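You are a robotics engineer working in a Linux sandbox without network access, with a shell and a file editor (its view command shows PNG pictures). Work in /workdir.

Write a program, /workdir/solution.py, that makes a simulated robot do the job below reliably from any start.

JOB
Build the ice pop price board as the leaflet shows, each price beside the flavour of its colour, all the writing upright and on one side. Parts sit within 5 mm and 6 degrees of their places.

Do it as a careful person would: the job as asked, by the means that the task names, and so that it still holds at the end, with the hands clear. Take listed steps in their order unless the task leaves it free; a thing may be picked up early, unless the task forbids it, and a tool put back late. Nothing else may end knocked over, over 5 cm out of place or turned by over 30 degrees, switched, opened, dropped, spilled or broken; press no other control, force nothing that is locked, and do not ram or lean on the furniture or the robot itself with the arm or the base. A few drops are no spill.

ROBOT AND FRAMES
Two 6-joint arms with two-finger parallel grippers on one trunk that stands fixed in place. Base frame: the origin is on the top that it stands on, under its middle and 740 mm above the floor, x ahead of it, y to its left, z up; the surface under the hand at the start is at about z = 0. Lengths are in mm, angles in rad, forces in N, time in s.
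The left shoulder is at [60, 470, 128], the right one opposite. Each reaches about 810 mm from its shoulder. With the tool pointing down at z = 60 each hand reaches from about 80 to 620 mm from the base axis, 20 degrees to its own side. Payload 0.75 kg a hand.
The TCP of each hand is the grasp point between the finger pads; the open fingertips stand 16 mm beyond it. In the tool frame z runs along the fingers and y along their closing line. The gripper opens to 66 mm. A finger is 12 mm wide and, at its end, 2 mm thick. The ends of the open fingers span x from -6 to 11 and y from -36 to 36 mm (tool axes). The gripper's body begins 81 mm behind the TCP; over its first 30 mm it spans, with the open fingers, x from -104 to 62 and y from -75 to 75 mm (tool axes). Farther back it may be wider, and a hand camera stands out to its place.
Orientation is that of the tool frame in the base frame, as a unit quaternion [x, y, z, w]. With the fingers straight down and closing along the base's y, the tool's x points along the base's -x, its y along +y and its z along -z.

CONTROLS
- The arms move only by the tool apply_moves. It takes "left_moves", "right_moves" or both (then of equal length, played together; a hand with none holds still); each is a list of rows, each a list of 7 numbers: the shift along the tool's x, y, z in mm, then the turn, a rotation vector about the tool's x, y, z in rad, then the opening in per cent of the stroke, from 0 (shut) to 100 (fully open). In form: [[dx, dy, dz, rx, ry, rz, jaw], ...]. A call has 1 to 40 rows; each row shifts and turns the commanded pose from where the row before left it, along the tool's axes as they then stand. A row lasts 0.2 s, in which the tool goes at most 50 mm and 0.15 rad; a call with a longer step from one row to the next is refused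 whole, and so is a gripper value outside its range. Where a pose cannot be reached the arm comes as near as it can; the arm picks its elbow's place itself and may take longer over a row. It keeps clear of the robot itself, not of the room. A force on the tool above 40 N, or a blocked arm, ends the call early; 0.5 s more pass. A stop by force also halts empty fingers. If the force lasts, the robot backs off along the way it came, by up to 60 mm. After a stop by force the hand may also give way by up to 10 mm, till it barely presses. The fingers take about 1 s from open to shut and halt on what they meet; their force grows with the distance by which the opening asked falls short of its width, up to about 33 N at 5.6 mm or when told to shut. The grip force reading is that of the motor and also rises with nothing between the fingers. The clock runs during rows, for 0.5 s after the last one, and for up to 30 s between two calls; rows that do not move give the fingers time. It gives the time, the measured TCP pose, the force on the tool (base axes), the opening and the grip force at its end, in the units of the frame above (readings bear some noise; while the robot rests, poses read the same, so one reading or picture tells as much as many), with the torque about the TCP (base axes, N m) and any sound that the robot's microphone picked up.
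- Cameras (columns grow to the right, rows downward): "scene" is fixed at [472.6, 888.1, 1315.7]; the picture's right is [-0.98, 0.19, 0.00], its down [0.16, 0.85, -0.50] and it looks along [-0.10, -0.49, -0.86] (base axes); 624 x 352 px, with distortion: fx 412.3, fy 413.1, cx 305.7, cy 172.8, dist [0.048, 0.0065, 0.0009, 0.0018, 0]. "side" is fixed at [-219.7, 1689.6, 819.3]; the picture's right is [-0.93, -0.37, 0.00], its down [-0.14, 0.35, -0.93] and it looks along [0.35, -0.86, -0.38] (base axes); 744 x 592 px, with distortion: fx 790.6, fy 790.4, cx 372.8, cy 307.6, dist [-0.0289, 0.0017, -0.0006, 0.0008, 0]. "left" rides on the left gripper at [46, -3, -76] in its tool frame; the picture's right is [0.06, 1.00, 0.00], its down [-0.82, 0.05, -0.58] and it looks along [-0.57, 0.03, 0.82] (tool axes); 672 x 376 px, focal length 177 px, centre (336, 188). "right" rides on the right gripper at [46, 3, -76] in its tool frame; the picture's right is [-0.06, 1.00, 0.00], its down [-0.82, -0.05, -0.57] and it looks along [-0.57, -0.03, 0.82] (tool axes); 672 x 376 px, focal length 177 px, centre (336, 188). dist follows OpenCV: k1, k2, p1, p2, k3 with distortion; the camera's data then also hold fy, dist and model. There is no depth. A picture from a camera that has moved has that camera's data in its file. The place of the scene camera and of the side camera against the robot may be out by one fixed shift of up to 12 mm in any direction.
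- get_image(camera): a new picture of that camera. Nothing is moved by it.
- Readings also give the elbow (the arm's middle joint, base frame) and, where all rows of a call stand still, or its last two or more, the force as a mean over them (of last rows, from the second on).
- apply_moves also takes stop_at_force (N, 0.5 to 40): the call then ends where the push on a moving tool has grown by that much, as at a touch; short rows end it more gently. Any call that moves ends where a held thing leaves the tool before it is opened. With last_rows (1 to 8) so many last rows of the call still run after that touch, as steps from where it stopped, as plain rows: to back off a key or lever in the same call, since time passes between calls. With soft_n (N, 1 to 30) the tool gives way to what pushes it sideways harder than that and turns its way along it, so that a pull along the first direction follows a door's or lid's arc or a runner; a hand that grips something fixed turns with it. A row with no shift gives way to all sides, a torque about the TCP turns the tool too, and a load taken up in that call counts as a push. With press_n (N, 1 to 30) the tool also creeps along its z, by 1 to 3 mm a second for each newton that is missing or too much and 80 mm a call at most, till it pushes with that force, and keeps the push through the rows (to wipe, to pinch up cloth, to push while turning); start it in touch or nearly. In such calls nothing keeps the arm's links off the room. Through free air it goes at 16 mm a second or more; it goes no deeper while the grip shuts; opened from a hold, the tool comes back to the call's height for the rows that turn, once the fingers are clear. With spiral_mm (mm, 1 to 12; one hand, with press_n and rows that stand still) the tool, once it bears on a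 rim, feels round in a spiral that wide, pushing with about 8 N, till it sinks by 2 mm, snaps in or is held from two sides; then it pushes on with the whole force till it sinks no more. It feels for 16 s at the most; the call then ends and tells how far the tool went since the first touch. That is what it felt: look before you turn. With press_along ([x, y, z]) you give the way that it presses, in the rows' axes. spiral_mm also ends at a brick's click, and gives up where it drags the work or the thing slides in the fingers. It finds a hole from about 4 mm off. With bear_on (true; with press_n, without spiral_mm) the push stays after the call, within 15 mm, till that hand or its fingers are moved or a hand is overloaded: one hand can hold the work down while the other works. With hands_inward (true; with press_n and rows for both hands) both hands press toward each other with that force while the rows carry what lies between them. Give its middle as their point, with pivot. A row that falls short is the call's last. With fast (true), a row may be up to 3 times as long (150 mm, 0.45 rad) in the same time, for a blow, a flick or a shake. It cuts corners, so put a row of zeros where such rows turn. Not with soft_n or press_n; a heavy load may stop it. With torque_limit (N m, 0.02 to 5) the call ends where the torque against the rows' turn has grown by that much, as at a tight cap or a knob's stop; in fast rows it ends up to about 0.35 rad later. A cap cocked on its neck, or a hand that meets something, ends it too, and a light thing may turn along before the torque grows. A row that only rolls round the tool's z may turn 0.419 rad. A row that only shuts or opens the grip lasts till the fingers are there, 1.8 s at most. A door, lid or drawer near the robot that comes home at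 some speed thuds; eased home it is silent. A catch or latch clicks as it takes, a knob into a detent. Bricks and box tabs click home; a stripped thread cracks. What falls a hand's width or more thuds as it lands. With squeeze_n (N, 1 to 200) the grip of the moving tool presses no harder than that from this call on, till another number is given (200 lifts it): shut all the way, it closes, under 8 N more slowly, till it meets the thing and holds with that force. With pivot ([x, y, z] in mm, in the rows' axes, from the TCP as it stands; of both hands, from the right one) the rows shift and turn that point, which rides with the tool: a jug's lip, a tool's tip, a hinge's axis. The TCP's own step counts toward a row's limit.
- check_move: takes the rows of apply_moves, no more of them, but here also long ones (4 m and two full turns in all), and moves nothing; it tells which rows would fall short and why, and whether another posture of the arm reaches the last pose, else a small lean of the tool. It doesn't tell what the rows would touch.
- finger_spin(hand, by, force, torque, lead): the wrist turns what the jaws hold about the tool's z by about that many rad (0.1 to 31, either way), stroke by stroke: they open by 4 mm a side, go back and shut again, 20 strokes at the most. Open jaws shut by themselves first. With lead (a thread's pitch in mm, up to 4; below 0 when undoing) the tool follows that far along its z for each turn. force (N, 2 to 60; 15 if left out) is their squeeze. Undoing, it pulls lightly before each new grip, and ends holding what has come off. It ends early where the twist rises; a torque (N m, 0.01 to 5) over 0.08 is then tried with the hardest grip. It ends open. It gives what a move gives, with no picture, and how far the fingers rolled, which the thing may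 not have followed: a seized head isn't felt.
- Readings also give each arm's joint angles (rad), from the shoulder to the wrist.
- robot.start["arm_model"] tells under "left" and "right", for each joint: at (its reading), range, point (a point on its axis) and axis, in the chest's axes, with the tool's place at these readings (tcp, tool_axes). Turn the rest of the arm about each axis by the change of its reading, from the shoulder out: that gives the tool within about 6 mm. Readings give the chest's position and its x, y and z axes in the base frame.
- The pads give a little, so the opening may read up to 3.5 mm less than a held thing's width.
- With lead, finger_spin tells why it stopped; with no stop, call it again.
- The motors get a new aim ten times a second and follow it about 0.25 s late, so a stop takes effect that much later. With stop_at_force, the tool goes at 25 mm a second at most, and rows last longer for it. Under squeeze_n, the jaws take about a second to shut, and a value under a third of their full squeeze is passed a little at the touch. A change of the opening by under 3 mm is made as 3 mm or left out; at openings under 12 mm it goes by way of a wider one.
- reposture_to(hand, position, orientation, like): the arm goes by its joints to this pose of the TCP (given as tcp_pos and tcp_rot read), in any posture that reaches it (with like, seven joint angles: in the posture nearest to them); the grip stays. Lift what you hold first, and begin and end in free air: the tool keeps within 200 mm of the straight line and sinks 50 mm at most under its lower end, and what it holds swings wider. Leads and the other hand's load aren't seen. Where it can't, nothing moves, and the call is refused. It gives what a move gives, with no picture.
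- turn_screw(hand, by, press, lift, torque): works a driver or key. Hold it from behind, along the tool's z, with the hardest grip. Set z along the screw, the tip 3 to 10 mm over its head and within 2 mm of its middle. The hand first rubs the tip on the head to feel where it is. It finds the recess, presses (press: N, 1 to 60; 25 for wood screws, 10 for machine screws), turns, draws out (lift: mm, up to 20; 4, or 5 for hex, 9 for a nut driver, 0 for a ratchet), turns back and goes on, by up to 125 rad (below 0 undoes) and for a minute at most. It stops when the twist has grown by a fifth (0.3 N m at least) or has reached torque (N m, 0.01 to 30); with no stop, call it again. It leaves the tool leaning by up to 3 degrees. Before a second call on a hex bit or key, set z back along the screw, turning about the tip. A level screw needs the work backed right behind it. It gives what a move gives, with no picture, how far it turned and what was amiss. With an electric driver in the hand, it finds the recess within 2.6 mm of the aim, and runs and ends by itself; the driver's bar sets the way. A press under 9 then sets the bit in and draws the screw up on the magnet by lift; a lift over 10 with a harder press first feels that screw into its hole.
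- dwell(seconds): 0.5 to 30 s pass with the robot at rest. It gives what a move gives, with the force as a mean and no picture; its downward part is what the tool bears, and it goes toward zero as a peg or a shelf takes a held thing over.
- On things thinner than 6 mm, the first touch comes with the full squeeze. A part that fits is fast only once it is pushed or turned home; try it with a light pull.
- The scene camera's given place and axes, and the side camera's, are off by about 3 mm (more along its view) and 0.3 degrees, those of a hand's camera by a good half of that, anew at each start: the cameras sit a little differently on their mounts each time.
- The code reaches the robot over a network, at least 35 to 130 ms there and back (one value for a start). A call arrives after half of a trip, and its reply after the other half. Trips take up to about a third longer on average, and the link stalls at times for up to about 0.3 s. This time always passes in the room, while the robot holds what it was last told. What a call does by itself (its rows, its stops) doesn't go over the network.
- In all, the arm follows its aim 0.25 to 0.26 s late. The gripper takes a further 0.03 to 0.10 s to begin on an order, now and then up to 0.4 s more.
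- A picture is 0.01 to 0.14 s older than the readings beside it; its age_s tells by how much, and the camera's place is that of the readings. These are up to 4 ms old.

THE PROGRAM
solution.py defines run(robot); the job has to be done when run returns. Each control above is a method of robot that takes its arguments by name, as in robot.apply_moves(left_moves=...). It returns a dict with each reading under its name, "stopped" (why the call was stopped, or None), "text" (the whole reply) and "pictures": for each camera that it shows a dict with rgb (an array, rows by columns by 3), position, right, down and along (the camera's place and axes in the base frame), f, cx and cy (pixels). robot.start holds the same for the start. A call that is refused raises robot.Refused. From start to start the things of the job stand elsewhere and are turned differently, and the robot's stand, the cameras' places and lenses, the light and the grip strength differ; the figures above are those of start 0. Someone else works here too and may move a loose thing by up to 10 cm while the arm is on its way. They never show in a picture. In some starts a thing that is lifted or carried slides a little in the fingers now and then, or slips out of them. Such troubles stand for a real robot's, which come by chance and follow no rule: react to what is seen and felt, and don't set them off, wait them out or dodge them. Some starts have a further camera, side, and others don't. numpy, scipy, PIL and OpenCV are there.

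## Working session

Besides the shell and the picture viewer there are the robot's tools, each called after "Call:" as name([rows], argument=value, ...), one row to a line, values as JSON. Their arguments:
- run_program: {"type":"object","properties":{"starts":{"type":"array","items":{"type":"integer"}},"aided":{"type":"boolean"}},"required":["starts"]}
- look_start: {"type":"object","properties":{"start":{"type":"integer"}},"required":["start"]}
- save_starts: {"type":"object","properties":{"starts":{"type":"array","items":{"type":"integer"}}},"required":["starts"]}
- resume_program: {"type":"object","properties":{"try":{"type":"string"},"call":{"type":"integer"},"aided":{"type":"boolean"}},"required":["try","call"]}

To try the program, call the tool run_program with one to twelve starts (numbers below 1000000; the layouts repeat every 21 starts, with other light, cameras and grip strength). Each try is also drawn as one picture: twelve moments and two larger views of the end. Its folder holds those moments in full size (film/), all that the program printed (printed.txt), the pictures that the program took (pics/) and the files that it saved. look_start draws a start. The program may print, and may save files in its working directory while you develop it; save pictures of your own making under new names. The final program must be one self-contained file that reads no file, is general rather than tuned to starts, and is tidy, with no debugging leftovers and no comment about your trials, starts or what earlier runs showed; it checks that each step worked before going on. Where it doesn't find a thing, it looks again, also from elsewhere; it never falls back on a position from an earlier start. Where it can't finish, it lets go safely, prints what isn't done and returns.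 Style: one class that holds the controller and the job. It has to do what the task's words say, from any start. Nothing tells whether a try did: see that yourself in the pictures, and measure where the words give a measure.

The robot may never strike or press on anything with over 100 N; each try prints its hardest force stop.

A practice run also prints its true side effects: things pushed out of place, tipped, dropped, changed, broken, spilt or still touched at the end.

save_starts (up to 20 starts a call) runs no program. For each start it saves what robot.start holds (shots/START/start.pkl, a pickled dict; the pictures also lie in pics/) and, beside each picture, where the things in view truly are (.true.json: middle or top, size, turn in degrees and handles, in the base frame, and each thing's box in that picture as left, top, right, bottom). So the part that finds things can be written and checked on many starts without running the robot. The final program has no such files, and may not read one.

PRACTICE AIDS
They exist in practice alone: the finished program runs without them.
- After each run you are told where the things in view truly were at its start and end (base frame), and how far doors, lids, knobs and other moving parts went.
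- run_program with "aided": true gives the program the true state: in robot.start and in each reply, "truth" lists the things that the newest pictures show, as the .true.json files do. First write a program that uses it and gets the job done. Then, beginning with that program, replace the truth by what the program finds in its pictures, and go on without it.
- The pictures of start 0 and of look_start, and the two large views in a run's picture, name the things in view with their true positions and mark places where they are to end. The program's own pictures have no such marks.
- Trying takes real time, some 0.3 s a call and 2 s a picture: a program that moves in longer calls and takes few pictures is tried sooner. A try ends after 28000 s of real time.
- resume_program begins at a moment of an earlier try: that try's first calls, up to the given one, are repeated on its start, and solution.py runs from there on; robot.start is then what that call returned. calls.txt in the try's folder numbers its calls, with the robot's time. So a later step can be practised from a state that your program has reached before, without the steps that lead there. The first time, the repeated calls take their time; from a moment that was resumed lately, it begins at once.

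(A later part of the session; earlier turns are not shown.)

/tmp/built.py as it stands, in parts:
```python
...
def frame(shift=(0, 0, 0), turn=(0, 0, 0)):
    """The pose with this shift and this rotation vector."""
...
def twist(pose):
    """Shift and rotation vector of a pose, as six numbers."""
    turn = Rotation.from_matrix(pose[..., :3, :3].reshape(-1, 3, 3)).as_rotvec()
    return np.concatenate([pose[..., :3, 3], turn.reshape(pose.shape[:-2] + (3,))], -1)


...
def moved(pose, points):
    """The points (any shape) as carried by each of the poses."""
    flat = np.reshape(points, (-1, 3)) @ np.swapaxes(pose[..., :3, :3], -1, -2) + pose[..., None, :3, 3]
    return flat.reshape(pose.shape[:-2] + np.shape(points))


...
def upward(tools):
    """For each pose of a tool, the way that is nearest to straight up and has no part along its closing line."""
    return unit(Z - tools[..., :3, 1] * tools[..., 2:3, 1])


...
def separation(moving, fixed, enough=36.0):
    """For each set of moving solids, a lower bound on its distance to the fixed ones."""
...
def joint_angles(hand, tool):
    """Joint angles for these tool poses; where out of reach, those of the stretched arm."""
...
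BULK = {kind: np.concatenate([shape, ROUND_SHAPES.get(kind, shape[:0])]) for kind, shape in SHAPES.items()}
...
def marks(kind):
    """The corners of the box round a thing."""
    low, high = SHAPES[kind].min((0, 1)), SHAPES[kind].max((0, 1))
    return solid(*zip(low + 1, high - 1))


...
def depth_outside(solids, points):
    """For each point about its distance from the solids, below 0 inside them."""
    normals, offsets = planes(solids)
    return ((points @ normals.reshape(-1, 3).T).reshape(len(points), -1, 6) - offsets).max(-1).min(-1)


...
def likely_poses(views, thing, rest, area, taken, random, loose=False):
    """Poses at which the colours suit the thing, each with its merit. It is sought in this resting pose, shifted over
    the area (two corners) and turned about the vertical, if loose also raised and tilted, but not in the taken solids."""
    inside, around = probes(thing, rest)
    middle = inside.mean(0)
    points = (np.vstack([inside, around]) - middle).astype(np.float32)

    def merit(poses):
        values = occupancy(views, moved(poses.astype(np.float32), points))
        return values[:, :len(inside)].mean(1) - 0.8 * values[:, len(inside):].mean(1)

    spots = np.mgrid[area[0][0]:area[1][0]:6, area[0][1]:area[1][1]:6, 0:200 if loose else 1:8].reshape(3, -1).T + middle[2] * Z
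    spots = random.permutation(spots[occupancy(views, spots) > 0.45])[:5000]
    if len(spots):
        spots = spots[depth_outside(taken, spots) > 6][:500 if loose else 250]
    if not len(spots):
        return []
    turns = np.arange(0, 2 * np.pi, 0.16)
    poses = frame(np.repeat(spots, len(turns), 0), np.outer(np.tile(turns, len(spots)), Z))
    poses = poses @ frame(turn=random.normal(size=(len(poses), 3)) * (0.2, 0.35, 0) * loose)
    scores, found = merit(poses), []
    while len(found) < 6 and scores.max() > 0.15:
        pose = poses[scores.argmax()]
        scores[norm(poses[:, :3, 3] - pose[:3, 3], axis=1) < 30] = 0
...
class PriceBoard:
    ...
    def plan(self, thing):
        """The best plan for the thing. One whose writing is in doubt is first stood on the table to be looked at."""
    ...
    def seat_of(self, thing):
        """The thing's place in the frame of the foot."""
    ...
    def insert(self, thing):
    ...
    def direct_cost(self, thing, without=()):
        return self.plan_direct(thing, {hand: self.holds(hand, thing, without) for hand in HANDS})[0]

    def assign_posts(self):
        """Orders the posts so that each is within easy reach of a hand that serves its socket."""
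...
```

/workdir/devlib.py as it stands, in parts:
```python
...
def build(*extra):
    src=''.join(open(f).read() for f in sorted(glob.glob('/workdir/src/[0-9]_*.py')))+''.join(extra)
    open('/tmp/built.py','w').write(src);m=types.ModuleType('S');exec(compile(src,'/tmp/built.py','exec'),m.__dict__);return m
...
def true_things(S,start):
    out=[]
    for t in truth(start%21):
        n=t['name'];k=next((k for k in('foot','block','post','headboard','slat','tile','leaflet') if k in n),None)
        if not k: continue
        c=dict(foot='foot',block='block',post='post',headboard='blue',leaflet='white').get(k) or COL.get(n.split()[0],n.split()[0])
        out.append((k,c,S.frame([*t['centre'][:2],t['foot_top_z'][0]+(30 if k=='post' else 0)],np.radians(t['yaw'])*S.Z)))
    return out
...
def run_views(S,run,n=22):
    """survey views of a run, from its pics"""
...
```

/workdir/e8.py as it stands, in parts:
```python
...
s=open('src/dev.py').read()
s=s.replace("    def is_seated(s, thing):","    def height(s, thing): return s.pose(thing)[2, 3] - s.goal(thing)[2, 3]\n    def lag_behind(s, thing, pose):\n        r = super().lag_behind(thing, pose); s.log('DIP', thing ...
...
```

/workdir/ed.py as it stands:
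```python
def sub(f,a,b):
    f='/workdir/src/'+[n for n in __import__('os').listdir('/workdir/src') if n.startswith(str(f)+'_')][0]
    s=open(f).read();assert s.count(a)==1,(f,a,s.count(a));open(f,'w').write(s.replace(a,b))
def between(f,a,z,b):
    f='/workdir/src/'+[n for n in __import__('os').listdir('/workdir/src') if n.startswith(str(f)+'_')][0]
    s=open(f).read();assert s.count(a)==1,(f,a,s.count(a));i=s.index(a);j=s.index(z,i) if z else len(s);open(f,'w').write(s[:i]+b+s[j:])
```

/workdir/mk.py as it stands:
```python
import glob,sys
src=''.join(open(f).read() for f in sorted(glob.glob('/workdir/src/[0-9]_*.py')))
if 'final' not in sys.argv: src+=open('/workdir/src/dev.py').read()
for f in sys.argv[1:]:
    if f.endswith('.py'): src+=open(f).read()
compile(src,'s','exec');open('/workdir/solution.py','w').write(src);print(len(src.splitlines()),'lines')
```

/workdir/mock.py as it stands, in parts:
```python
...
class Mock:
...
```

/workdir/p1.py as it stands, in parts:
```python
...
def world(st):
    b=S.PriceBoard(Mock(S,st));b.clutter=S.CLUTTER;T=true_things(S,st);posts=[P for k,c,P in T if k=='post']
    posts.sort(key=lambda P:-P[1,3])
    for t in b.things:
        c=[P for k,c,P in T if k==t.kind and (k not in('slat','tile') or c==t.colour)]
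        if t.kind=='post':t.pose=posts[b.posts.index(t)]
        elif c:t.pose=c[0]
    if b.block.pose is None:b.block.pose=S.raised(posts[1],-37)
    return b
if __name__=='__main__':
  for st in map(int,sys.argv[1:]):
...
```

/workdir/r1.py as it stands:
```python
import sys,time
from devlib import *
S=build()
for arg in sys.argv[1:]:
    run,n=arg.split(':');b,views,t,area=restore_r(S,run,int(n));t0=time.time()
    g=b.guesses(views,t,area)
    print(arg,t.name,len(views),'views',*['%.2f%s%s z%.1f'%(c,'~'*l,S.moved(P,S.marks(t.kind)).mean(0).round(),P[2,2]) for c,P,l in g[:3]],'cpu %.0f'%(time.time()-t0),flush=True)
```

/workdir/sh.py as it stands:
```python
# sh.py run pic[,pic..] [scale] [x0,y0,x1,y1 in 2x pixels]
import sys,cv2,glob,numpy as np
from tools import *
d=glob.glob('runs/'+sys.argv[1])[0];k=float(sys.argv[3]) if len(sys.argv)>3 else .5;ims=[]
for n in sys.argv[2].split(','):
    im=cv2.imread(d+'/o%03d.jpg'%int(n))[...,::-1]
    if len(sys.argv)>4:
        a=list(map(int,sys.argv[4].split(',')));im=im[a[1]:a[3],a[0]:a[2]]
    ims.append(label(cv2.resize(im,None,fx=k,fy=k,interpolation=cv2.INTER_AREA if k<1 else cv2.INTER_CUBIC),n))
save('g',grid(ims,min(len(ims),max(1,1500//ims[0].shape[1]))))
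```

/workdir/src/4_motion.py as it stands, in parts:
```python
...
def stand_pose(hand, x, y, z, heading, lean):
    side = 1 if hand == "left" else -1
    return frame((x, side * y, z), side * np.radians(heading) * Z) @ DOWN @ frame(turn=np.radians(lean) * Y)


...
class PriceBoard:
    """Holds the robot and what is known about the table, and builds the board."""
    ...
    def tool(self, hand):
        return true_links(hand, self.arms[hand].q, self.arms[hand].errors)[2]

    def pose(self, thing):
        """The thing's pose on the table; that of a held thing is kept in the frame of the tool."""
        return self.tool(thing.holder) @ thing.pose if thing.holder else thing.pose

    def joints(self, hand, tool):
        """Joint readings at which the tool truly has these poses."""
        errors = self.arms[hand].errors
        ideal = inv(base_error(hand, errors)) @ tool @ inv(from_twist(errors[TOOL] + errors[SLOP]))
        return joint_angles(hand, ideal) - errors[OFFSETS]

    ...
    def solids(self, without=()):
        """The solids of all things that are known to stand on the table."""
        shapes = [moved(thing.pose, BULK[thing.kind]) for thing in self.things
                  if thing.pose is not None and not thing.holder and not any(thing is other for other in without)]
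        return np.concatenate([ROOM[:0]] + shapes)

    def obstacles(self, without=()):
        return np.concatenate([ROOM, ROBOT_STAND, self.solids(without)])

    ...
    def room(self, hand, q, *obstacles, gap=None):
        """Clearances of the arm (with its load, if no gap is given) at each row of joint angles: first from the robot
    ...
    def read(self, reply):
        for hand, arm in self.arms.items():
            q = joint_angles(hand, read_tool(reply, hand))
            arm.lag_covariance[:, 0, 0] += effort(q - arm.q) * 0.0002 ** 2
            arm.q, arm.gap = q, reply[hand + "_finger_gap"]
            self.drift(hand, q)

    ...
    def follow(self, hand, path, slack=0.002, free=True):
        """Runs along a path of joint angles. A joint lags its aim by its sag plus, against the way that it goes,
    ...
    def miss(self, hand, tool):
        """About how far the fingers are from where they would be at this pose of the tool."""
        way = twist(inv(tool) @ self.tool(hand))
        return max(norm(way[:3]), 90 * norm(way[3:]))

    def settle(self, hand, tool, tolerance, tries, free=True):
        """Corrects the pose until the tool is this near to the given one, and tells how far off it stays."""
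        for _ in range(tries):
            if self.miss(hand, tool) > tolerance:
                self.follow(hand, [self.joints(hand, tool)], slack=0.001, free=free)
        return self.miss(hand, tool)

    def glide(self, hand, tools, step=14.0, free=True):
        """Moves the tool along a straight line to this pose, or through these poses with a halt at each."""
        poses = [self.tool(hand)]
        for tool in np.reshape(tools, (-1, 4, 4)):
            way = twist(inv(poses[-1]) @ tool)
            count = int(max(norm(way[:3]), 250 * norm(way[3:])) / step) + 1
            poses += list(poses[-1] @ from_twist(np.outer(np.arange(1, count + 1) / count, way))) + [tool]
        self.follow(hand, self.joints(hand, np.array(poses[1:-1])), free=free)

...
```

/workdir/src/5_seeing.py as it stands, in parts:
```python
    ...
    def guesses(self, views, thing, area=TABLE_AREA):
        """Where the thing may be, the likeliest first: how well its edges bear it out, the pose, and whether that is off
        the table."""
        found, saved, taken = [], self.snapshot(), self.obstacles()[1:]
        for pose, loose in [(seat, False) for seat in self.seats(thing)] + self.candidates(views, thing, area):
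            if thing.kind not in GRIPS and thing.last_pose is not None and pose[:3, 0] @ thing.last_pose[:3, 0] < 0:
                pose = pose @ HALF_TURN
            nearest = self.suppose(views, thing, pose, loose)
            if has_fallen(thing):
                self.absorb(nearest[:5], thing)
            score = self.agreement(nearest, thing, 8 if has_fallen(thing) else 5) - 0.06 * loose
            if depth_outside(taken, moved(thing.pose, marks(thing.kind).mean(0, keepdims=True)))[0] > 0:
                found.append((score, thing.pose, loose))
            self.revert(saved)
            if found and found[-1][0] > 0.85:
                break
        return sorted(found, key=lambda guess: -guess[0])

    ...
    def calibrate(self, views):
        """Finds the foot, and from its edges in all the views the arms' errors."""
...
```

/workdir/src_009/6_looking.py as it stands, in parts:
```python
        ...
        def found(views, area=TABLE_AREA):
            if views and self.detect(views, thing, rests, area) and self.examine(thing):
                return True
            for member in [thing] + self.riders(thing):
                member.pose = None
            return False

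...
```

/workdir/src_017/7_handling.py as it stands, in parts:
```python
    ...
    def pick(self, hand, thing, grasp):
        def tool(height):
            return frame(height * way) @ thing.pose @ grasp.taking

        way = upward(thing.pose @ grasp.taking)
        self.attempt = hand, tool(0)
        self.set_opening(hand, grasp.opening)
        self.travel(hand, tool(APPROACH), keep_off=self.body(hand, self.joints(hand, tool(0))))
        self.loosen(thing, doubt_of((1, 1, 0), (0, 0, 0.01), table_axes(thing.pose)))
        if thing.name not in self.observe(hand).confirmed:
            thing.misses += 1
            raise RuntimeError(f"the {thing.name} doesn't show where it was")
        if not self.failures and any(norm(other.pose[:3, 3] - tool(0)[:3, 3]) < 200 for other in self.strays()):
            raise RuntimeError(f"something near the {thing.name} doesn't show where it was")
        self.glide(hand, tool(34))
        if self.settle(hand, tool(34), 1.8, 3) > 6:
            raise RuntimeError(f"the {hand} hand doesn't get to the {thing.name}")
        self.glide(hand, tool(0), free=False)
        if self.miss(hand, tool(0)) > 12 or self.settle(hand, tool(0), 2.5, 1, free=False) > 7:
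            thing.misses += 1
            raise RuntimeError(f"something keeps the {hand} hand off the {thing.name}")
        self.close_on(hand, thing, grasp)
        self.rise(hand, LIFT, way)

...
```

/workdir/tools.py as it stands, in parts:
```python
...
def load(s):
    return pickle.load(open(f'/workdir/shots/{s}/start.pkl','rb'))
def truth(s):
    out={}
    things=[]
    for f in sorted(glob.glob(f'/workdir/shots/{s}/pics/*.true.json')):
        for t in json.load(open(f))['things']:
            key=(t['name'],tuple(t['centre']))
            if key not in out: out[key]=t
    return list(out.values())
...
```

```bash
cd /workdir && export OMP_NUM_THREADS=1 OPENBLAS_NUM_THREADS=1; (cat > /tmp/q.py <<'EOF'
import sys;sys.path.insert(0,'/workdir')
from devlib import *
S=build();b,views=run_views(S,'017_start32');b.calibrate(views)
for k in range(3):
    print([(round(float(c),2),P[:3,3].round(),np.degrees(S.twist(P)[5]).round()) for c,P,l in b.guesses(views,b.block)])
print([(round(float(m),2),P[:3,3].round()) for m,P in S.likely_poses(views,b.block,np.eye(4),S.TABLE_AREA,b.obstacles(),b.random)])
EOF
python /tmp/q.py > /tmp/a.txt 2>&1 & ls runs/0{10,11,12,13,14,15,16,17}_*/r[0-9]*.pkl | sed 's/runs.//; s/.r0*\([0-9]*\).pkl/:\1/' | tr '\n' ' ' > /tmp/list; cat /tmp/list; timeout 500 python r1.py $(grep -o '01[2567]_start[0-9]*:[0-9]*' /tmp/list | grep -v '017_start3[58]:[34][3579]') ; wait); cat /tmp/a.txt
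```

```text
012_start13:38 012_start13:42 012_start13:64 012_start13:66 012_start13:68 012_start13:70 012_start13:72 012_start13:74 012_start13:78 012_start13:82 012_start13:104 012_start13:106 012_start13:108 012_start13:119 012_start13:123 012_start13:145 012_start13:147 012_start13:149 012_start13:151 012_start13:153 012_start13:155 012_start13:161 012_start13:166 012_start13:170 012_start13:186 012_start13:200 012_start13:204 012_start13:226 012_start13:250 012_start13:271 012_start13:301 012_start13:326 012_start13:349 012_start2:36 012_start2:52 012_start2:56 012_start2:78 012_start2:80 012_start2:82 012_start2:84 012_start2:86 012_start2:88 012_start2:94 012_start2:99 012_start2:115 012_start2:119 012_start2:141 012_start2:157 013_start23:29 013_start23:43 013_start25:29 013_start28:41 013_start28:52 015_start30:36 015_start34:53 015_start34:188 015_start34:194 015_start34:218 015_start35:29 015_start35:94 015_start35:156 015_start35:162 015_start35:186 015_start35:253 015_start35:259 015_start35:283 015_start35:285 015_start36:160 015_start36:164 015_start36:186 015_start36:188 015_start36:190 015_start36:192 015_start36:194 015_start36:196 015_start36:200 015_start36:204 015_start36:226 015_start36:228 015_start36:230 015_start36:232 015_start36:234 015_start40:44 015_start40:50 015_start40:74 015_start40:131 015_start40:222 015_start40:228 015_start40:252 017_start31:113 017_start35:37 017_start35:39 017_start35:41 017_start35:43 017_start35:45 017_start36:39 017_start36:120 017_start38:39 017_start38:41 017_start38:43 017_start38:45 017_start38:47 017_start40:157 012_start13:38 post 3 4 views 0.41[528. -59.  13.] z-0.0 0.36~[452.  24. 121.] z0.8 0.35[425.  -4.  96.] z1.0 cpu 8
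012_start13:42 post 3 8 views 0.45[482. -22.  96.] z1.0 0.45~[442.  35. 102.] z0.9 0.38[425.  12.  96.] z1.0 cpu 11
012_start13:64 post 3 30 views 0.48[478. -22.  96.] z1.0 0.43~[453.  30.  94.] z0.8 0.40[479. -20.  96.] z1.0 cpu 20
012_start13:66 post 3 32 views 0.41[482. -22.  96.] z1.0 0.41[470.  -3.  96.] z1.0 0.36[426. -13.  96.] z1.0 cpu 20
012_start13:68 post 3 34 views 0.43~[461.  24. 100.] z0.8 0.42[428. -19.  96.] z1.0 0.41[465.  -5.  96.] z1.0 cpu 22
012_start13:70 post 3 36 views 0.44[478. -19.  96.] z1.0 0.44[482. -22.  96.] z1.0 0.41[465.  -6.  96.] z1.0 cpu 23
012_start13:72 post 3 38 views 0.52~[458.  10. 142.] z1.0 0.46[484. -27.  96.] z1.0 0.46~[459.  11. 135.] z1.0 cpu 24
012_start13:74 post 3 40 views 0.43~[456.  13.  97.] z-0.8 0.42[478. -16.  96.] z1.0 0.42[482. -30.  96.] z1.0 cpu 25
012_start13:78 post 3 4 views 0.51~[ 515. -184.  146.] z1.0 0.48~[ 502. -136.  135.] z1.0 0.46[476. -28.  96.] z1.0 cpu 5
012_start13:82 post 3 8 views 0.70~[454.  19. 131.] z1.0 0.57[455. -93.  96.] z1.0 0.50~[ 518. -176.  146.] z0.9 cpu 7
012_start13:104 post 3 30 views 0.44[478. -23.  96.] z1.0 0.42~[464.   3. 103.] z1.0 0.41~[471.  -0. 123.] z-0.8 cpu 20
012_start13:106 post 3 32 views 0.49[471. -23.  96.] z1.0 0.44~[467.   2. 160.] z0.9 0.37[459.  12.  96.] z1.0 cpu 20
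012_start13:108 post 3 34 views 0.63~[453.  22. 135.] z1.0 0.40~[457.  14. 127.] z1.0 0.38~[454.  22. 131.] z0.9 cpu 21
012_start13:119 post 3 4 views 0.68[ 441. -111.   96.] z1.0 0.63[ 450. -116.   96.] z1.0 0.55[492. -46.  96.] z1.0 cpu 6
012_start13:123 post 3 8 views 0.71[ 452. -114.   96.] z1.0 0.64~[ 450. -116.  109.] z1.0 0.61[463. -45.  96.] z1.0 cpu 9
012_start13:145 post 3 30 views 0.81[ 448. -115.   96.] z1.0 0.59[471.  26.  96.] z1.0 0.54[467. -42.  96.] z1.0 cpu 18
012_start13:147 post 3 32 views 0.81[ 448. -115.   96.] z1.0 0.66[452. -40.  96.] z1.0 0.62[469. -44.  96.] z1.0 cpu 19
012_start13:149 post 3 34 views 0.80[471.  26.  96.] z1.0 0.79[ 447. -112.   96.] z1.0 0.78[471.  25.  96.] z1.0 cpu 19
012_start13:151 post 3 36 views 0.87[ 447. -112.   96.] z1.0 0.20[458.  64. 103.] z1.0 cpu 16
012_start13:153 post 3 38 views 0.82[ 447. -114.   96.] z1.0 0.76~[470.  26. 107.] z1.0 0.68[452. -40.  96.] z1.0 cpu 21
012_start13:155 post 3 40 views 0.87[ 448. -114.   96.] z1.0 0.72[459. -40.  96.] z1.0 0.65[ 446. -115.   96.] z1.0 cpu 18
012_start13:161 post block 4 views 0.67[457. -50.  18.] z1.0 0.65[454. -60.  18.] z1.0 0.55[465. -27.  18.] z1.0 cpu 1
012_start13:166 post 3 4 views 0.51[ 497. -134.   96.] z1.0 0.51[473.  25. 103.] z1.0 0.38~[490. -52.  95.] z1.0 cpu 6
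012_start13:170 post 3 8 views 0.60[473.  25. 103.] z1.0 0.54[472.  26.  96.] z1.0 0.50[486. -46.  96.] z1.0 cpu 8
012_start13:186 post 1 4 views 0.86[ 449. -111.  103.] z1.0 cpu 2
012_start13:200 post 2 4 views 0.55~[535. -87.  39.] z-0.4 0.50~[516. -90.  45.] z-0.4 0.45~[422. -20.  41.] z-0.3 cpu 7
012_start13:204 post 2 8 views 0.75~[535. -83.  32.] z0.3 0.62~[511. -92.  44.] z0.3 0.40~[543. -83.  46.] z-0.5 cpu 9
012_start13:226 post 2 30 views 0.66~[511. -92.  44.] z0.3 0.53~[523. -87.  40.] z-0.4 0.48~[465. -52.  44.] z0.1 cpu 17
012_start13:250 green slat 4 views 0.94[186.  47.  10.] z0.0 cpu 2
012_start13:271 green tile 4 views 0.94[ 296. -297.    9.] z0.0 cpu 1
012_start13:301 brown slat 4 views 0.87[477. 138.  16.] z1.0 cpu 2
012_start13:326 brown tile 4 views 0.80[ 157. -297.    8.] z0.0 0.58~[ 165. -304.   17.] z-0.4 0.51~[ 156. -298.    8.] z-0.5 cpu 3
012_start13:349 headboard 4 views 0.48[ 493. -148.   39.] z1.0 0.48~[ 541. -151.   66.] z0.9 0.41~[ 499. -144.   64.] z1.0 cpu 6
012_start2:36 post 3 4 views 0.62~[538. 182.  31.] z-0.4 0.57~[540. 152.  41.] z-0.1 0.57~[540. 171.  34.] z-0.4 cpu 7
012_start2:52 post 1 4 views 0.43~[485.  85.  63.] z-0.6 0.42[483. -72. 103.] z1.0 0.40[490. -72.  96.] z1.0 cpu 7
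012_start2:56 post 1 8 views 0.46[485. -71. 103.] z1.0 0.44[496. -95.  96.] z1.0 0.44[490. -80.  96.] z1.0 cpu 11
012_start2:78 post 1 30 views 0.50[493. -90.  96.] z1.0 0.50[496. -86.  96.] z1.0 0.47[485. -71. 103.] z1.0 cpu 21
012_start2:80 post 1 32 views 0.50[495. -86.  96.] z1.0 0.48[485. -72. 103.] z1.0 0.47[493. -93.  96.] z1.0 cpu 21
[(0.57, array([425.,  41.,   0.]), np.float64(78.0)), (0.47, array([339., 673.,   0.]), np.float64(175.0)), (0.45, array([282., 675.,   0.]), np.float64(179.0)), (0.43, array([339., 673.,  -0.]), np.float64(177.0)), (0.22, array([281., 681.,   0.]), np.float64(158.0)), (0.1, array([368., 695.,   0.]), np.float64(146.0))]
[(0.94, array([426., -46.,   0.]), np.float64(91.0))]
[(0.93, array([426., -47.,   0.]), np.float64(91.0))]
[(0.53, array([427., -48.,   0.])), (0.47, array([336., 674.,   0.])), (0.45, array([414., 110.,   0.])), (0.41, array([439.,  81.,   0.])), (0.52, array([427., -56.,   0.])), (0.41, array([281., 681.,   0.]))]ls: cannot access 'runs/010_*/r[0-9]*.pkl': No such file or directory
ls: cannot access 'runs/011_*/r[0-9]*.pkl': No such file or directory
ls: cannot access 'runs/014_*/r[0-9]*.pkl': No such file or directory
ls: cannot access 'runs/016_*/r[0-9]*.pkl': No such file or directory
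```

```bash
cd /workdir && export OMP_NUM_THREADS=1 OPENBLAS_NUM_THREADS=1; (timeout 400 python r1.py 015_start35:94 015_start36:160 015_start36:164 015_start40:44 015_start40:74 015_start40:131 015_start40:222 015_start40:228 015_start40:252 > /tmp/a.txt 2>&1 & timeout 400 python r1.py 017_start31:113 017_start35:37 017_start36:39 017_start36:120 017_start38:39 017_start40:157 015_start34:53 015_start34:188 015_start34:194 015_start34:218 015_start30:36 > /tmp/b.txt 2>&1; wait); cat /tmp/a.txt /tmp/b.txt; python - <<'EOF'
import pickle,glob
for f in sorted(glob.glob('/workdir/runs/017_start32/s[0-9]*.pkl'))[:40:8]:
    st=pickle.load(open(f,'rb'))['state'];print(f[-8:],st['things'][0]['pose'][:3,3].round(),st['things'][1]['pose'][:3,3].round())
EOF
```

```text
015_start35:94 post 3 4 views 0.87[493. -12. 103.] z1.0 cpu 2
015_start36:160 yellow tile 4 views 0.55~[310. -50. 146.] z0.5 0.37~[306. -58. 159.] z-0.1 0.36~[312. -59. 168.] z0.6 cpu 2
015_start36:164 yellow tile 8 views 0.46~[311. -68. 168.] z0.5 0.40~[312. -65. 170.] z0.9 0.27~[310. -54. 166.] z-0.1 cpu 4
015_start40:44 white tile 4 views 0.51~[352.  28. 181.] z1.0 0.51~[336.  -2. 178.] z0.9 0.45~[335.  74. 149.] z0.9 cpu 2
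015_start40:74 white tile 30 views 0.90[ 215. -291.   16.] z1.0 cpu 12
015_start40:131 brown slat 4 views 0.86[169.  -7.  16.] z1.0 0.80[169.  -6.  16.] z1.0 cpu 2
015_start40:222 white slat 4 views 0.72~[85. 99. 16.] z-0.4 0.68[241. -99. 185.] z1.0 0.61~[ 39.  49. 197.] z-0.6 cpu 3
015_start40:228 white slat 8 views 0.62~[ 442. -341.  160.] z-0.4 0.61~[ 419. -373.  150.] z0.6 0.52[241. -99. 185.] z1.0 cpu 4
015_start40:252 white slat 30 views 0.66~[577. 692. 152.] z0.6 0.46[-53. 570.  16.] z1.0 0.44[-67. 599.   9.] z0.0 cpu 13
017_start31:113 yellow slat 4 views 0.94[183. 232.  16.] z1.0 cpu 2
017_start35:37 pink tile 24 views 0.85[ 181. -377.   16.] z1.0 cpu 2
017_start36:39 pink slat 4 views 0.84[485. 234.  16.] z1.0 0.84[485. 234.  16.] z1.0 0.84[485. 234.  16.] z1.0 cpu 4
017_start36:120 pink tile 4 views 0.78[172.   8.  16.] z1.0 0.78~[171.  11.  17.] z1.0 0.78~[170.   9.  16.] z1.0 cpu 2
017_start38:39 pink tile 24 views 0.80[ 80. -94.  16.] z1.0 0.79[ 80. -95.  16.] z1.0 0.37[-37. 738.  16.] z1.0 cpu 2
017_start40:157 white slat 4 views 0.92[352. 250.   9.] z-0.0 cpu 2
015_start34:53 green tile 4 views 0.89[ 315. -368.   16.] z1.0 cpu 1
015_start34:188 white tile 4 views 0.63~[390. 327. 177.] z0.6 0.56~[424. 383. 160.] z0.6 0.54~[536. 295. 175.] z0.9 cpu 2
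015_start34:194 white tile 8 views 0.55~[503. 312. 183.] z-0.5 0.55~[263. -78. 209.] z0.7 0.50~[233. -73. 198.] z0.3 cpu 3
015_start34:218 white tile 30 views 0.74[ 611. -277.   16.] z1.0 0.74[ 615. -279.   16.] z1.0 0.56[ 626. -270.    9.] z0.0 cpu 13
015_start30:36 brown tile 4 views 0.79[ 65. -84.  16.] z1.0 0.77[ 64. -85.  16.] z1.0 0.67~[ 65. -84.  20.] z1.0 cpu 2
s023.pkl [ 167. -153.    0.] [427. -28.   0.]
s031.pkl [ 167. -153.    0.] [427. -27.   0.]
s039.pkl [ 167. -153.    0.] [427. -27.   0.]
s047.pkl [ 167. -153.    0.] [427. -28.   0.]
s055.pkl [ 166. -153.    0.] [427. -28.   0.]
```

```bash
cd /workdir && grep -n "INSTALL white tile" runs/015_start34/log.txt; awk '/INSTALL white tile/{c++} c==1' runs/015_start34/log.txt | grep -v " mv " | cut -c1-150 | head -34; grep -n "LOCATE white tile" -A4 runs/015_start34/log.txt | head -8| cut -c1-150
```

```text
540: 1020 c500 INSTALL white tile
 1020 c500 INSTALL white tile
 1020 c500  SEAT white tile -291.5 204.9 -168.4 | -0.0 -0.1 -99.5
 1024 c502  pic 173 right ok 2 bad wt:0.20/27/0
 1029 c504  pic 174 right ok 1 bad wt:0.16/17/0
 1036 c506  pic 175 left ok 2 bad wt:0.42/26/0
 1042 c508  pic 176 left ok 0 bad wt:0.28/33/0
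 1042 c508  faces white tile {1: (0.37, 0.027)} False None
 1042 c508  plan inf None None cpu 2
 1042 c508  WITHDRAW
 1042 c508  LOCATE white tile
 1048 c510   pic 177 left ok 0 bad wt:0.55/42/1
 1052 c512   pic 178 left ok 3 bad p3:0.59/14/4
 1052 c512  SEAT white tile -290.8 204.2 -168.4 | -0.0 -0.1 -98.9
 1055 c514  pic 179 left ok 0 bad wt:0.30/34/1
 1058 c516  pic 180 left ok 0 bad wt:0.24/35/1
 1062 c518  pic 181 left ok 1 bad wt:0.31/42/3
 1066 c520  pic 182 left ok 0 bad wt:0.20/41/1
 1066 c520  faces white tile {1: (0.37, 0.027)} False None
 1066 c520  plan inf None None cpu 2
 1066 c520  WITHDRAW
 1066 c520  LOCATE white tile
 1073 c522   pic 183 left ok 1 bad wt:0.47/46/2
 1080 c524   pic 184 left ok 1 bad wt:0.57/46/1
 1080 c524   SEEK white tile
 1089 c527    pic 185 left ok 8 bad
 1096 c529    pic 186 left ok 2 bad
 1103 c531    pic 187 left ok 2 bad
 1107 c533    pic 188 left ok 2 bad p3:0.58/20/1
 1107 c533    RECOGNISE  white tile 
 1117 c535     pic 189 left ok 1 bad wt:0.59/65/11
 1124 c537     pic 190 left ok 0 bad wt:0.52/64/5
 1127 c539    pic 191 left ok 2 bad
 1131 c541    pic 192 left ok 1 bad
 1134 c543    pic 193 right ok 4 bad
69:  170 c87 LOCATE white tile
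70-  174 c89  pic 41 left ok 6 bad foot:0.56/15/2
71-  178 c90   mv l 9 z 87 miss -0.9 1.0 -5.9 | 0.6 F 3 -4 -1
72-  178 c91 pic 42 left ok 3 bad wt:0.57/50/1
73-  185 c93 pic 43 right ok 7 bad wt:0.35/22/0
--
550: 1042 c508  LOCATE white tile
551- 1048 c509     mv l 8 z 123 miss 0.2 -1.3 4.6 | 0.4 F -1 -0 0
```

```bash
cd /workdir && python sh.py 015_start34 41,42,173,177,183,184 0.55; grep -n "FOUND\|white tile" runs/015_start34/log.txt | cut -c1-140 | tail -12; python -c "
from tools import *
print([(t['name'],t['centre'],t['yaw']) for t in truth(13) if 'white' in t['name'] or 'coco' in t['name']])"
```

```text
571: 1080 c524   SEEK white tile
577: 1107 c533    RECOGNISE  white tile 
588: 1137 c545    RECOGNISE  white tile 
608: 1249 c597    RECOGNISE  white tile
610: 1283 c599     FOUND white tile 615.1 -273.0 15.1 x -0.44 -0.90 0.00 z -0.00 0.00 1.00
611: 1283 c599  SEAT white tile 156.3 310.7 -169.1 | 0.0 -0.1 -26.3
612: 1283 c599  faces white tile {-1: (0.47, 0.177)} True None
614: 1283 c599  PICK right white tile 0.0 0.0 29.0 | -0.0 -160.0 -0.0 lean 0 open 34
619: 1304 c607  INSERT white tile
639: 1326 c625   LET_GO white tile  
642: 1338 c629  SEAT white tile 1.0 -0.4 -0.2 | -0.8 0.2 0.1
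692: 1411 c661 SEAT white tile 1.1 0.1 -0.0 | -0.5 0.1 0.2
[('coconut slat', [268.0, 338.0, 16.0], -75.0), ('white price tile', [612.0, -273.0, 16.0], -116.0)]
```

View /workdir/v/g.png

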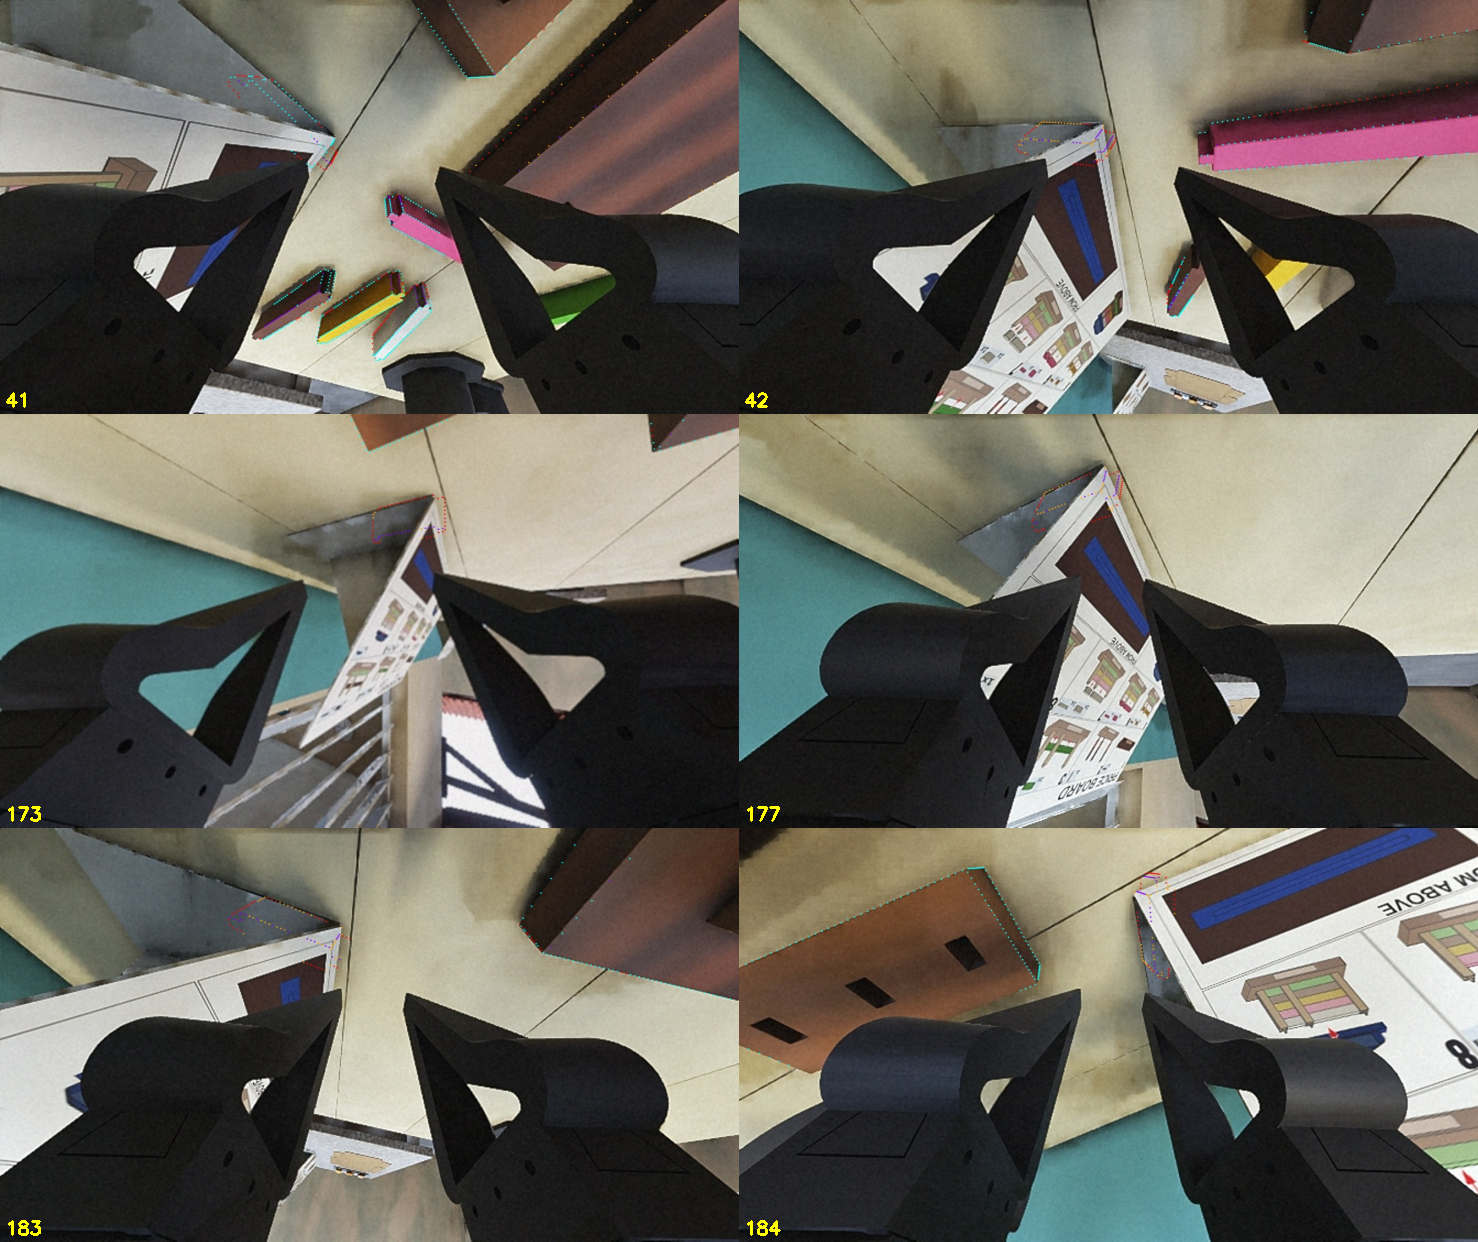

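```bash
cd /workdir && export OMP_NUM_THREADS=1 OPENBLAS_NUM_THREADS=1; python - <<'EOF'
from ed import *
sub(3,'''        spots = spots[depth_outside(taken, spots) > 6][:500 if loose else 250]
''','''        room = depth_outside(taken[1:], spots)
        spots = spots[(room > 6) & (room < (norm(inside - middle, axis=1).max() + 15 if loose else np.inf))][:500 if loose else 250]
''')
sub(3,'''    the area (two corners) and turned about the vertical, if loose also raised and tilted, but not in the taken solids."""''',
'''    the area (two corners) and turned about the vertical, but not in the taken solids (the table first). If loose, it is
    also raised and tilted, within reach of something to lean on."""''')
sub(5,'''            if depth_outside(taken, moved(thing.pose, marks(thing.kind).mean(0, keepdims=True)))[0] > 0:
                found.append((score, thing.pose, loose))
''','''            floating = loose and separation(moved(thing.pose, BULK[thing.kind])[None], taken)[0] > 8
            if not floating and depth_outside(taken, moved(thing.pose, marks(thing.kind).mean(0, keepdims=True)))[0] > 0:
                found.append((score, thing.pose, loose))
''')
EOF
cat mock.py | head -50; cat > pl.py <<'EOF'
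# plans for all layouts from true poses
import sys,time
from devlib import *
from mock import Mock
S=build()
for st in map(int,sys.argv[1:]):
    b=S.PriceBoard(Mock(S,st));b.clutter=S.CLUTTER;T=true_things(S,st)
    for h,a in b.arms.items(): a.q=S.joint_angles(h,S.stand_pose(h,*S.HOME))
    for t in b.things:
        c=[P for k,c,P in T if k==t.kind and (k not in('slat','tile') or c==t.colour)]
        if c and t.kind!='post': t.pose=c[0];t.oriented=True
    for p in b.posts:p.pose=b.block.pose@p.seat
    b.assign_posts();out=[]
    for t in b.posts+b.pieces+[b.headboard]:
        c,h,g,d=b.plan(t) if t.kind!='post' else (b.direct_cost(t,b.posts),None,None,None)
        own=99
        if h:
            tl=t.pose@g.taking;own=b.room(h,b.joints(h,S.frame(np.outer((0,15,35,60),S.upward(tl)))@tl),gap=g.opening)[0].min()
        if c>8 or own<22: out.append('%s %.0f%s own %.0f'%(t.name,c,' '+d.func.__name__ if d else '',own))
        t.pose=b.foot.pose@b.seat_of(t);t.base=b.foot
    print(st,' | '.join(out),flush=True)
EOF
(timeout 560 python pl.py 0 1 2 3 4 5 6 7 8 9 > /tmp/a.txt 2>&1 & timeout 560 python pl.py 10 11 12 13 14 15 16 17 18 19 > /tmp/b.txt 2>&1; wait); cat /tmp/a.txt /tmp/b.txt
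```

```text
"""Kinematic stand-in for the robot: no pictures, dead band in the joints."""
import pickle, numpy as np
class Mock:
    class Refused(Exception): pass
    def __init__(s, S, start=0):
        s.S=S; s.start=pickle.load(open(f'/workdir/shots/{start}/start.pkl','rb'));s.t=0;s.calls=0
        s.q={h:np.delete(s.start[h+'_joint angles'],2)*S.JOINT_SIGNS[h] for h in S.HANDS};s.cmd={h:S.link_poses(h,s.q[h])[2] for h in S.HANDS};s.gap={h:66. for h in S.HANDS}
    def reply(s):
        r=dict(stopped=None,time=s.t,heard=None)
        for h in s.q:
            r[h+'_joint angles']=np.insert(s.q[h]*s.S.JOINT_SIGNS[h],2,0);r[h+'_tcp_pos']=s.S.link_poses(h,s.q[h])[2][:3,3];r[h+'_finger_gap']=s.gap[h]
        return r
    def reposture_to(s,**k): return s.reply()
    def apply_moves(s,**k):
        S=s.S;s.calls+=1
        for h in S.HANDS:
            for row in k.get(h+'_moves',[]):
                assert np.linalg.norm(row[:3])<=50 and np.linalg.norm(row[3:6])<=.15,row
                s.cmd[h]=s.cmd[h]@S.from_twist(np.array(row[:6]));a=S.joint_angles(h,s.cmd[h]);d=np.array([6,9,8,7,2,7])/1000
                s.q[h]=np.clip(s.q[h],a-d,a+d);s.t+=.2;s.gap[h]=row[6]*.66
        s.t+=.6
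        return s.reply()
    def get_image(s,camera): s.t+=.15;return dict(pictures={camera:s.start['pictures'][camera]})
0 
1 
2 
3 green tile 8 own 35 | yellow tile 13 set_down own 23
4 brown tile 10 own 4 | yellow tile 14 set_down own 35 | pink tile 4 own 15
5 pink tile 10 own 15
6 brown tile 14 set_down own 5
Traceback (most recent call last):
  File "/workdir/pl.py", line 12, in <module>
    for p in b.posts:p.pose=b.block.pose@p.seat
                            ~~~~~~~~~~~~^~~~~~~
ValueError: matmul: Input operand 0 does not have enough dimensions (has 0, gufunc core with signature (n?,k),(k,m?)->(n?,m?) requires 1)
10 
11 brown tile 5 own 18
Traceback (most recent call last):
  File "/workdir/pl.py", line 12, in <module>
    for p in b.posts:p.pose=b.block.pose@p.seat
                            ~~~~~~~~~~~~^~~~~~~
ValueError: matmul: Input operand 0 does not have enough dimensions (has 0, gufunc core with signature (n?,k),(k,m?)->(n?,m?) requires 1)
```

```bash
cd /workdir && export OMP_NUM_THREADS=1 OPENBLAS_NUM_THREADS=1; python - <<'EOF'
s=open('pl.py').read()
s=s.replace("    for p in b.posts:p.pose","""    if b.block.pose is None:
        ps=[P for k,c,P in T if k=='post'];b.block.pose=ps[0].copy();b.block.pose[:3,3]=np.mean([P[:3,3] for P in ps],0)*(1,1,0)
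    for p in b.posts:p.pose""").replace("        c,h,g,d=b.plan","        if t.pose is None: continue\n        c,h,g,d=b.plan")
open('pl.py','w').write(s)
EOF
(timeout 560 python pl.py 7 8 9 12 13 > /tmp/a.txt 2>&1 & timeout 560 python pl.py 14 15 16 17 18 19 > /tmp/b.txt 2>&1; wait); cat /tmp/a.txt /tmp/b.txt; grep -h "!!" runs/01[357]_*/log.txt | grep -v "left the tool\|None thud\|None \[" | cut -c1-150 | sort | uniq -c | sort -rn | head -20
```

```text
7 brown tile 16 set_down own 9
8 pink tile 16 set_down own 4 | headboard 15 own 35
9 brown tile 10 own 21
12 green slat 10 own 10 | brown slat 9 set_down own 35
13 
14 green slat 11 own 7 | pink tile 18 set_down own 3
15 yellow tile 5 own 21
16 yellow tile 9 own 35 | white tile 5 own 14
17 green slat 5 own 19 | brown tile 7 own 11 | pink tile 10 own 12 | white tile 7 own 5
18 yellow tile 8 set_down own 35
19 
      1    !! call 932 stopped in row 1 (right hand): the force on the tool passed its limit at 40 N (the readings are from after the stop); the commanded pos
      1    !! call 764 right hand out of reach, row 1 (row 1: the arm would meet the robot's body; short by 9.0 mm and 0.0 rad)
      1    !! call 762 right hand out of reach, row 3 (row 3: the arm would meet the robot's body; short by 8.0 mm and 0.0 rad)
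      1    !! call 754 right hand out of reach, row 1 (row 1: the arm would meet the robot's body; short by 7.0 mm and 0.0 rad)
      1    !! call 752 right hand out of reach, row 1 (row 1: the arm would meet the robot's body; short by 8.0 mm and 0.0 rad)
      1    !! call 750 right hand out of reach, row 1 (row 1: the arm would meet the robot's body; short by 7.0 mm and 0.0 rad)
      1    !! call 748 right hand out of reach, row 2 (row 2: the arm would meet the robot's body; short by 8.0 mm and 0.0 rad)
      1    !! call 652 right hand out of reach, row 1 (row 1: the arm would meet the robot's body; short by 15.0 mm and 0.017 rad)
      1    !! call 650 right hand out of reach, row 1 (row 1: the arm would meet the robot's body; short by 5.0 mm and 0.017 rad)
      1    !! call 648 right hand out of reach, row 1 (row 1: the arm would meet the robot's body; short by 4.0 mm and 0.017 rad)
      1    !! call 646 right hand out of reach, row 1 (row 1: the arm would meet the robot's body; short by 5.0 mm and 0.017 rad)
      1    !! call 644 right hand out of reach, row 2 (row 2: the arm would meet the robot's body; short by 3.0 mm and 0.0 rad)
      1    !! call 339 left hand out of reach,  row 16 (row 16: the arm can't take that pose from this posture; short by 11.0 mm and 0.035 rad)
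```

```bash
cd /workdir && export OMP_NUM_THREADS=1 OPENBLAS_NUM_THREADS=1; python - <<'EOF'
from ed import *
sub(4,'''        self.follow(hand, self.joints(hand, np.array(poses[1:-1])), free=free)''','''        return self.follow(hand, self.joints(hand, np.array(poses[1:-1])), free=free)''')
sub(7,'''        self.glide(hand, tool(0), free=False)
        if self.miss(hand, tool(0)) > 12 or self.settle(hand, tool(0), 2.5, 1, free=False) > 7:
''','''        if not self.glide(hand, tool(0), free=False) and self.miss(hand, tool(0)) > 5:
            raise RuntimeError(f"the {hand} hand doesn't reach the {thing.name} in this way")
        if self.miss(hand, tool(0)) > 12 or self.settle(hand, tool(0), 2.5, 1, free=False) > 7:
''')
EOF
python mk.py; python r1.py 015_start40:222 015_start34:188 017_start40:157 015_start35:94 012_start2:36 012_start13:204
```

```text
1974 lines
015_start40:222 white slat 4 views 0.68[241. -99. 185.] z1.0 0.67~[ 17.  52. 169.] z-0.7 0.39[ 89. 125.  16.] z1.0 cpu 2
015_start34:188 white tile 4 views 0.63~[544. 403. 141.] z0.9 0.48~[513. -22.  68.] z1.0 -0.06~[335. -47.  88.] z0.7 cpu 1
017_start40:157 white slat 4 views 0.92[352. 250.   9.] z-0.0 cpu 1
015_start35:94 post 3 4 views 0.87[493. -12. 103.] z1.0 cpu 2
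012_start2:36 post 3 4 views 0.77~[540. 152.  36.] z-0.3 0.70~[539. 152.  44.] z-0.2 0.57~[539. 174.  39.] z-0.4 cpu 6
012_start13:204 post 2 8 views 0.59~[554. -73.  36.] z-0.5 0.44~[526. -85.  43.] z-0.4 0.42[535. -93.  13.] z0.0 cpu 8
```

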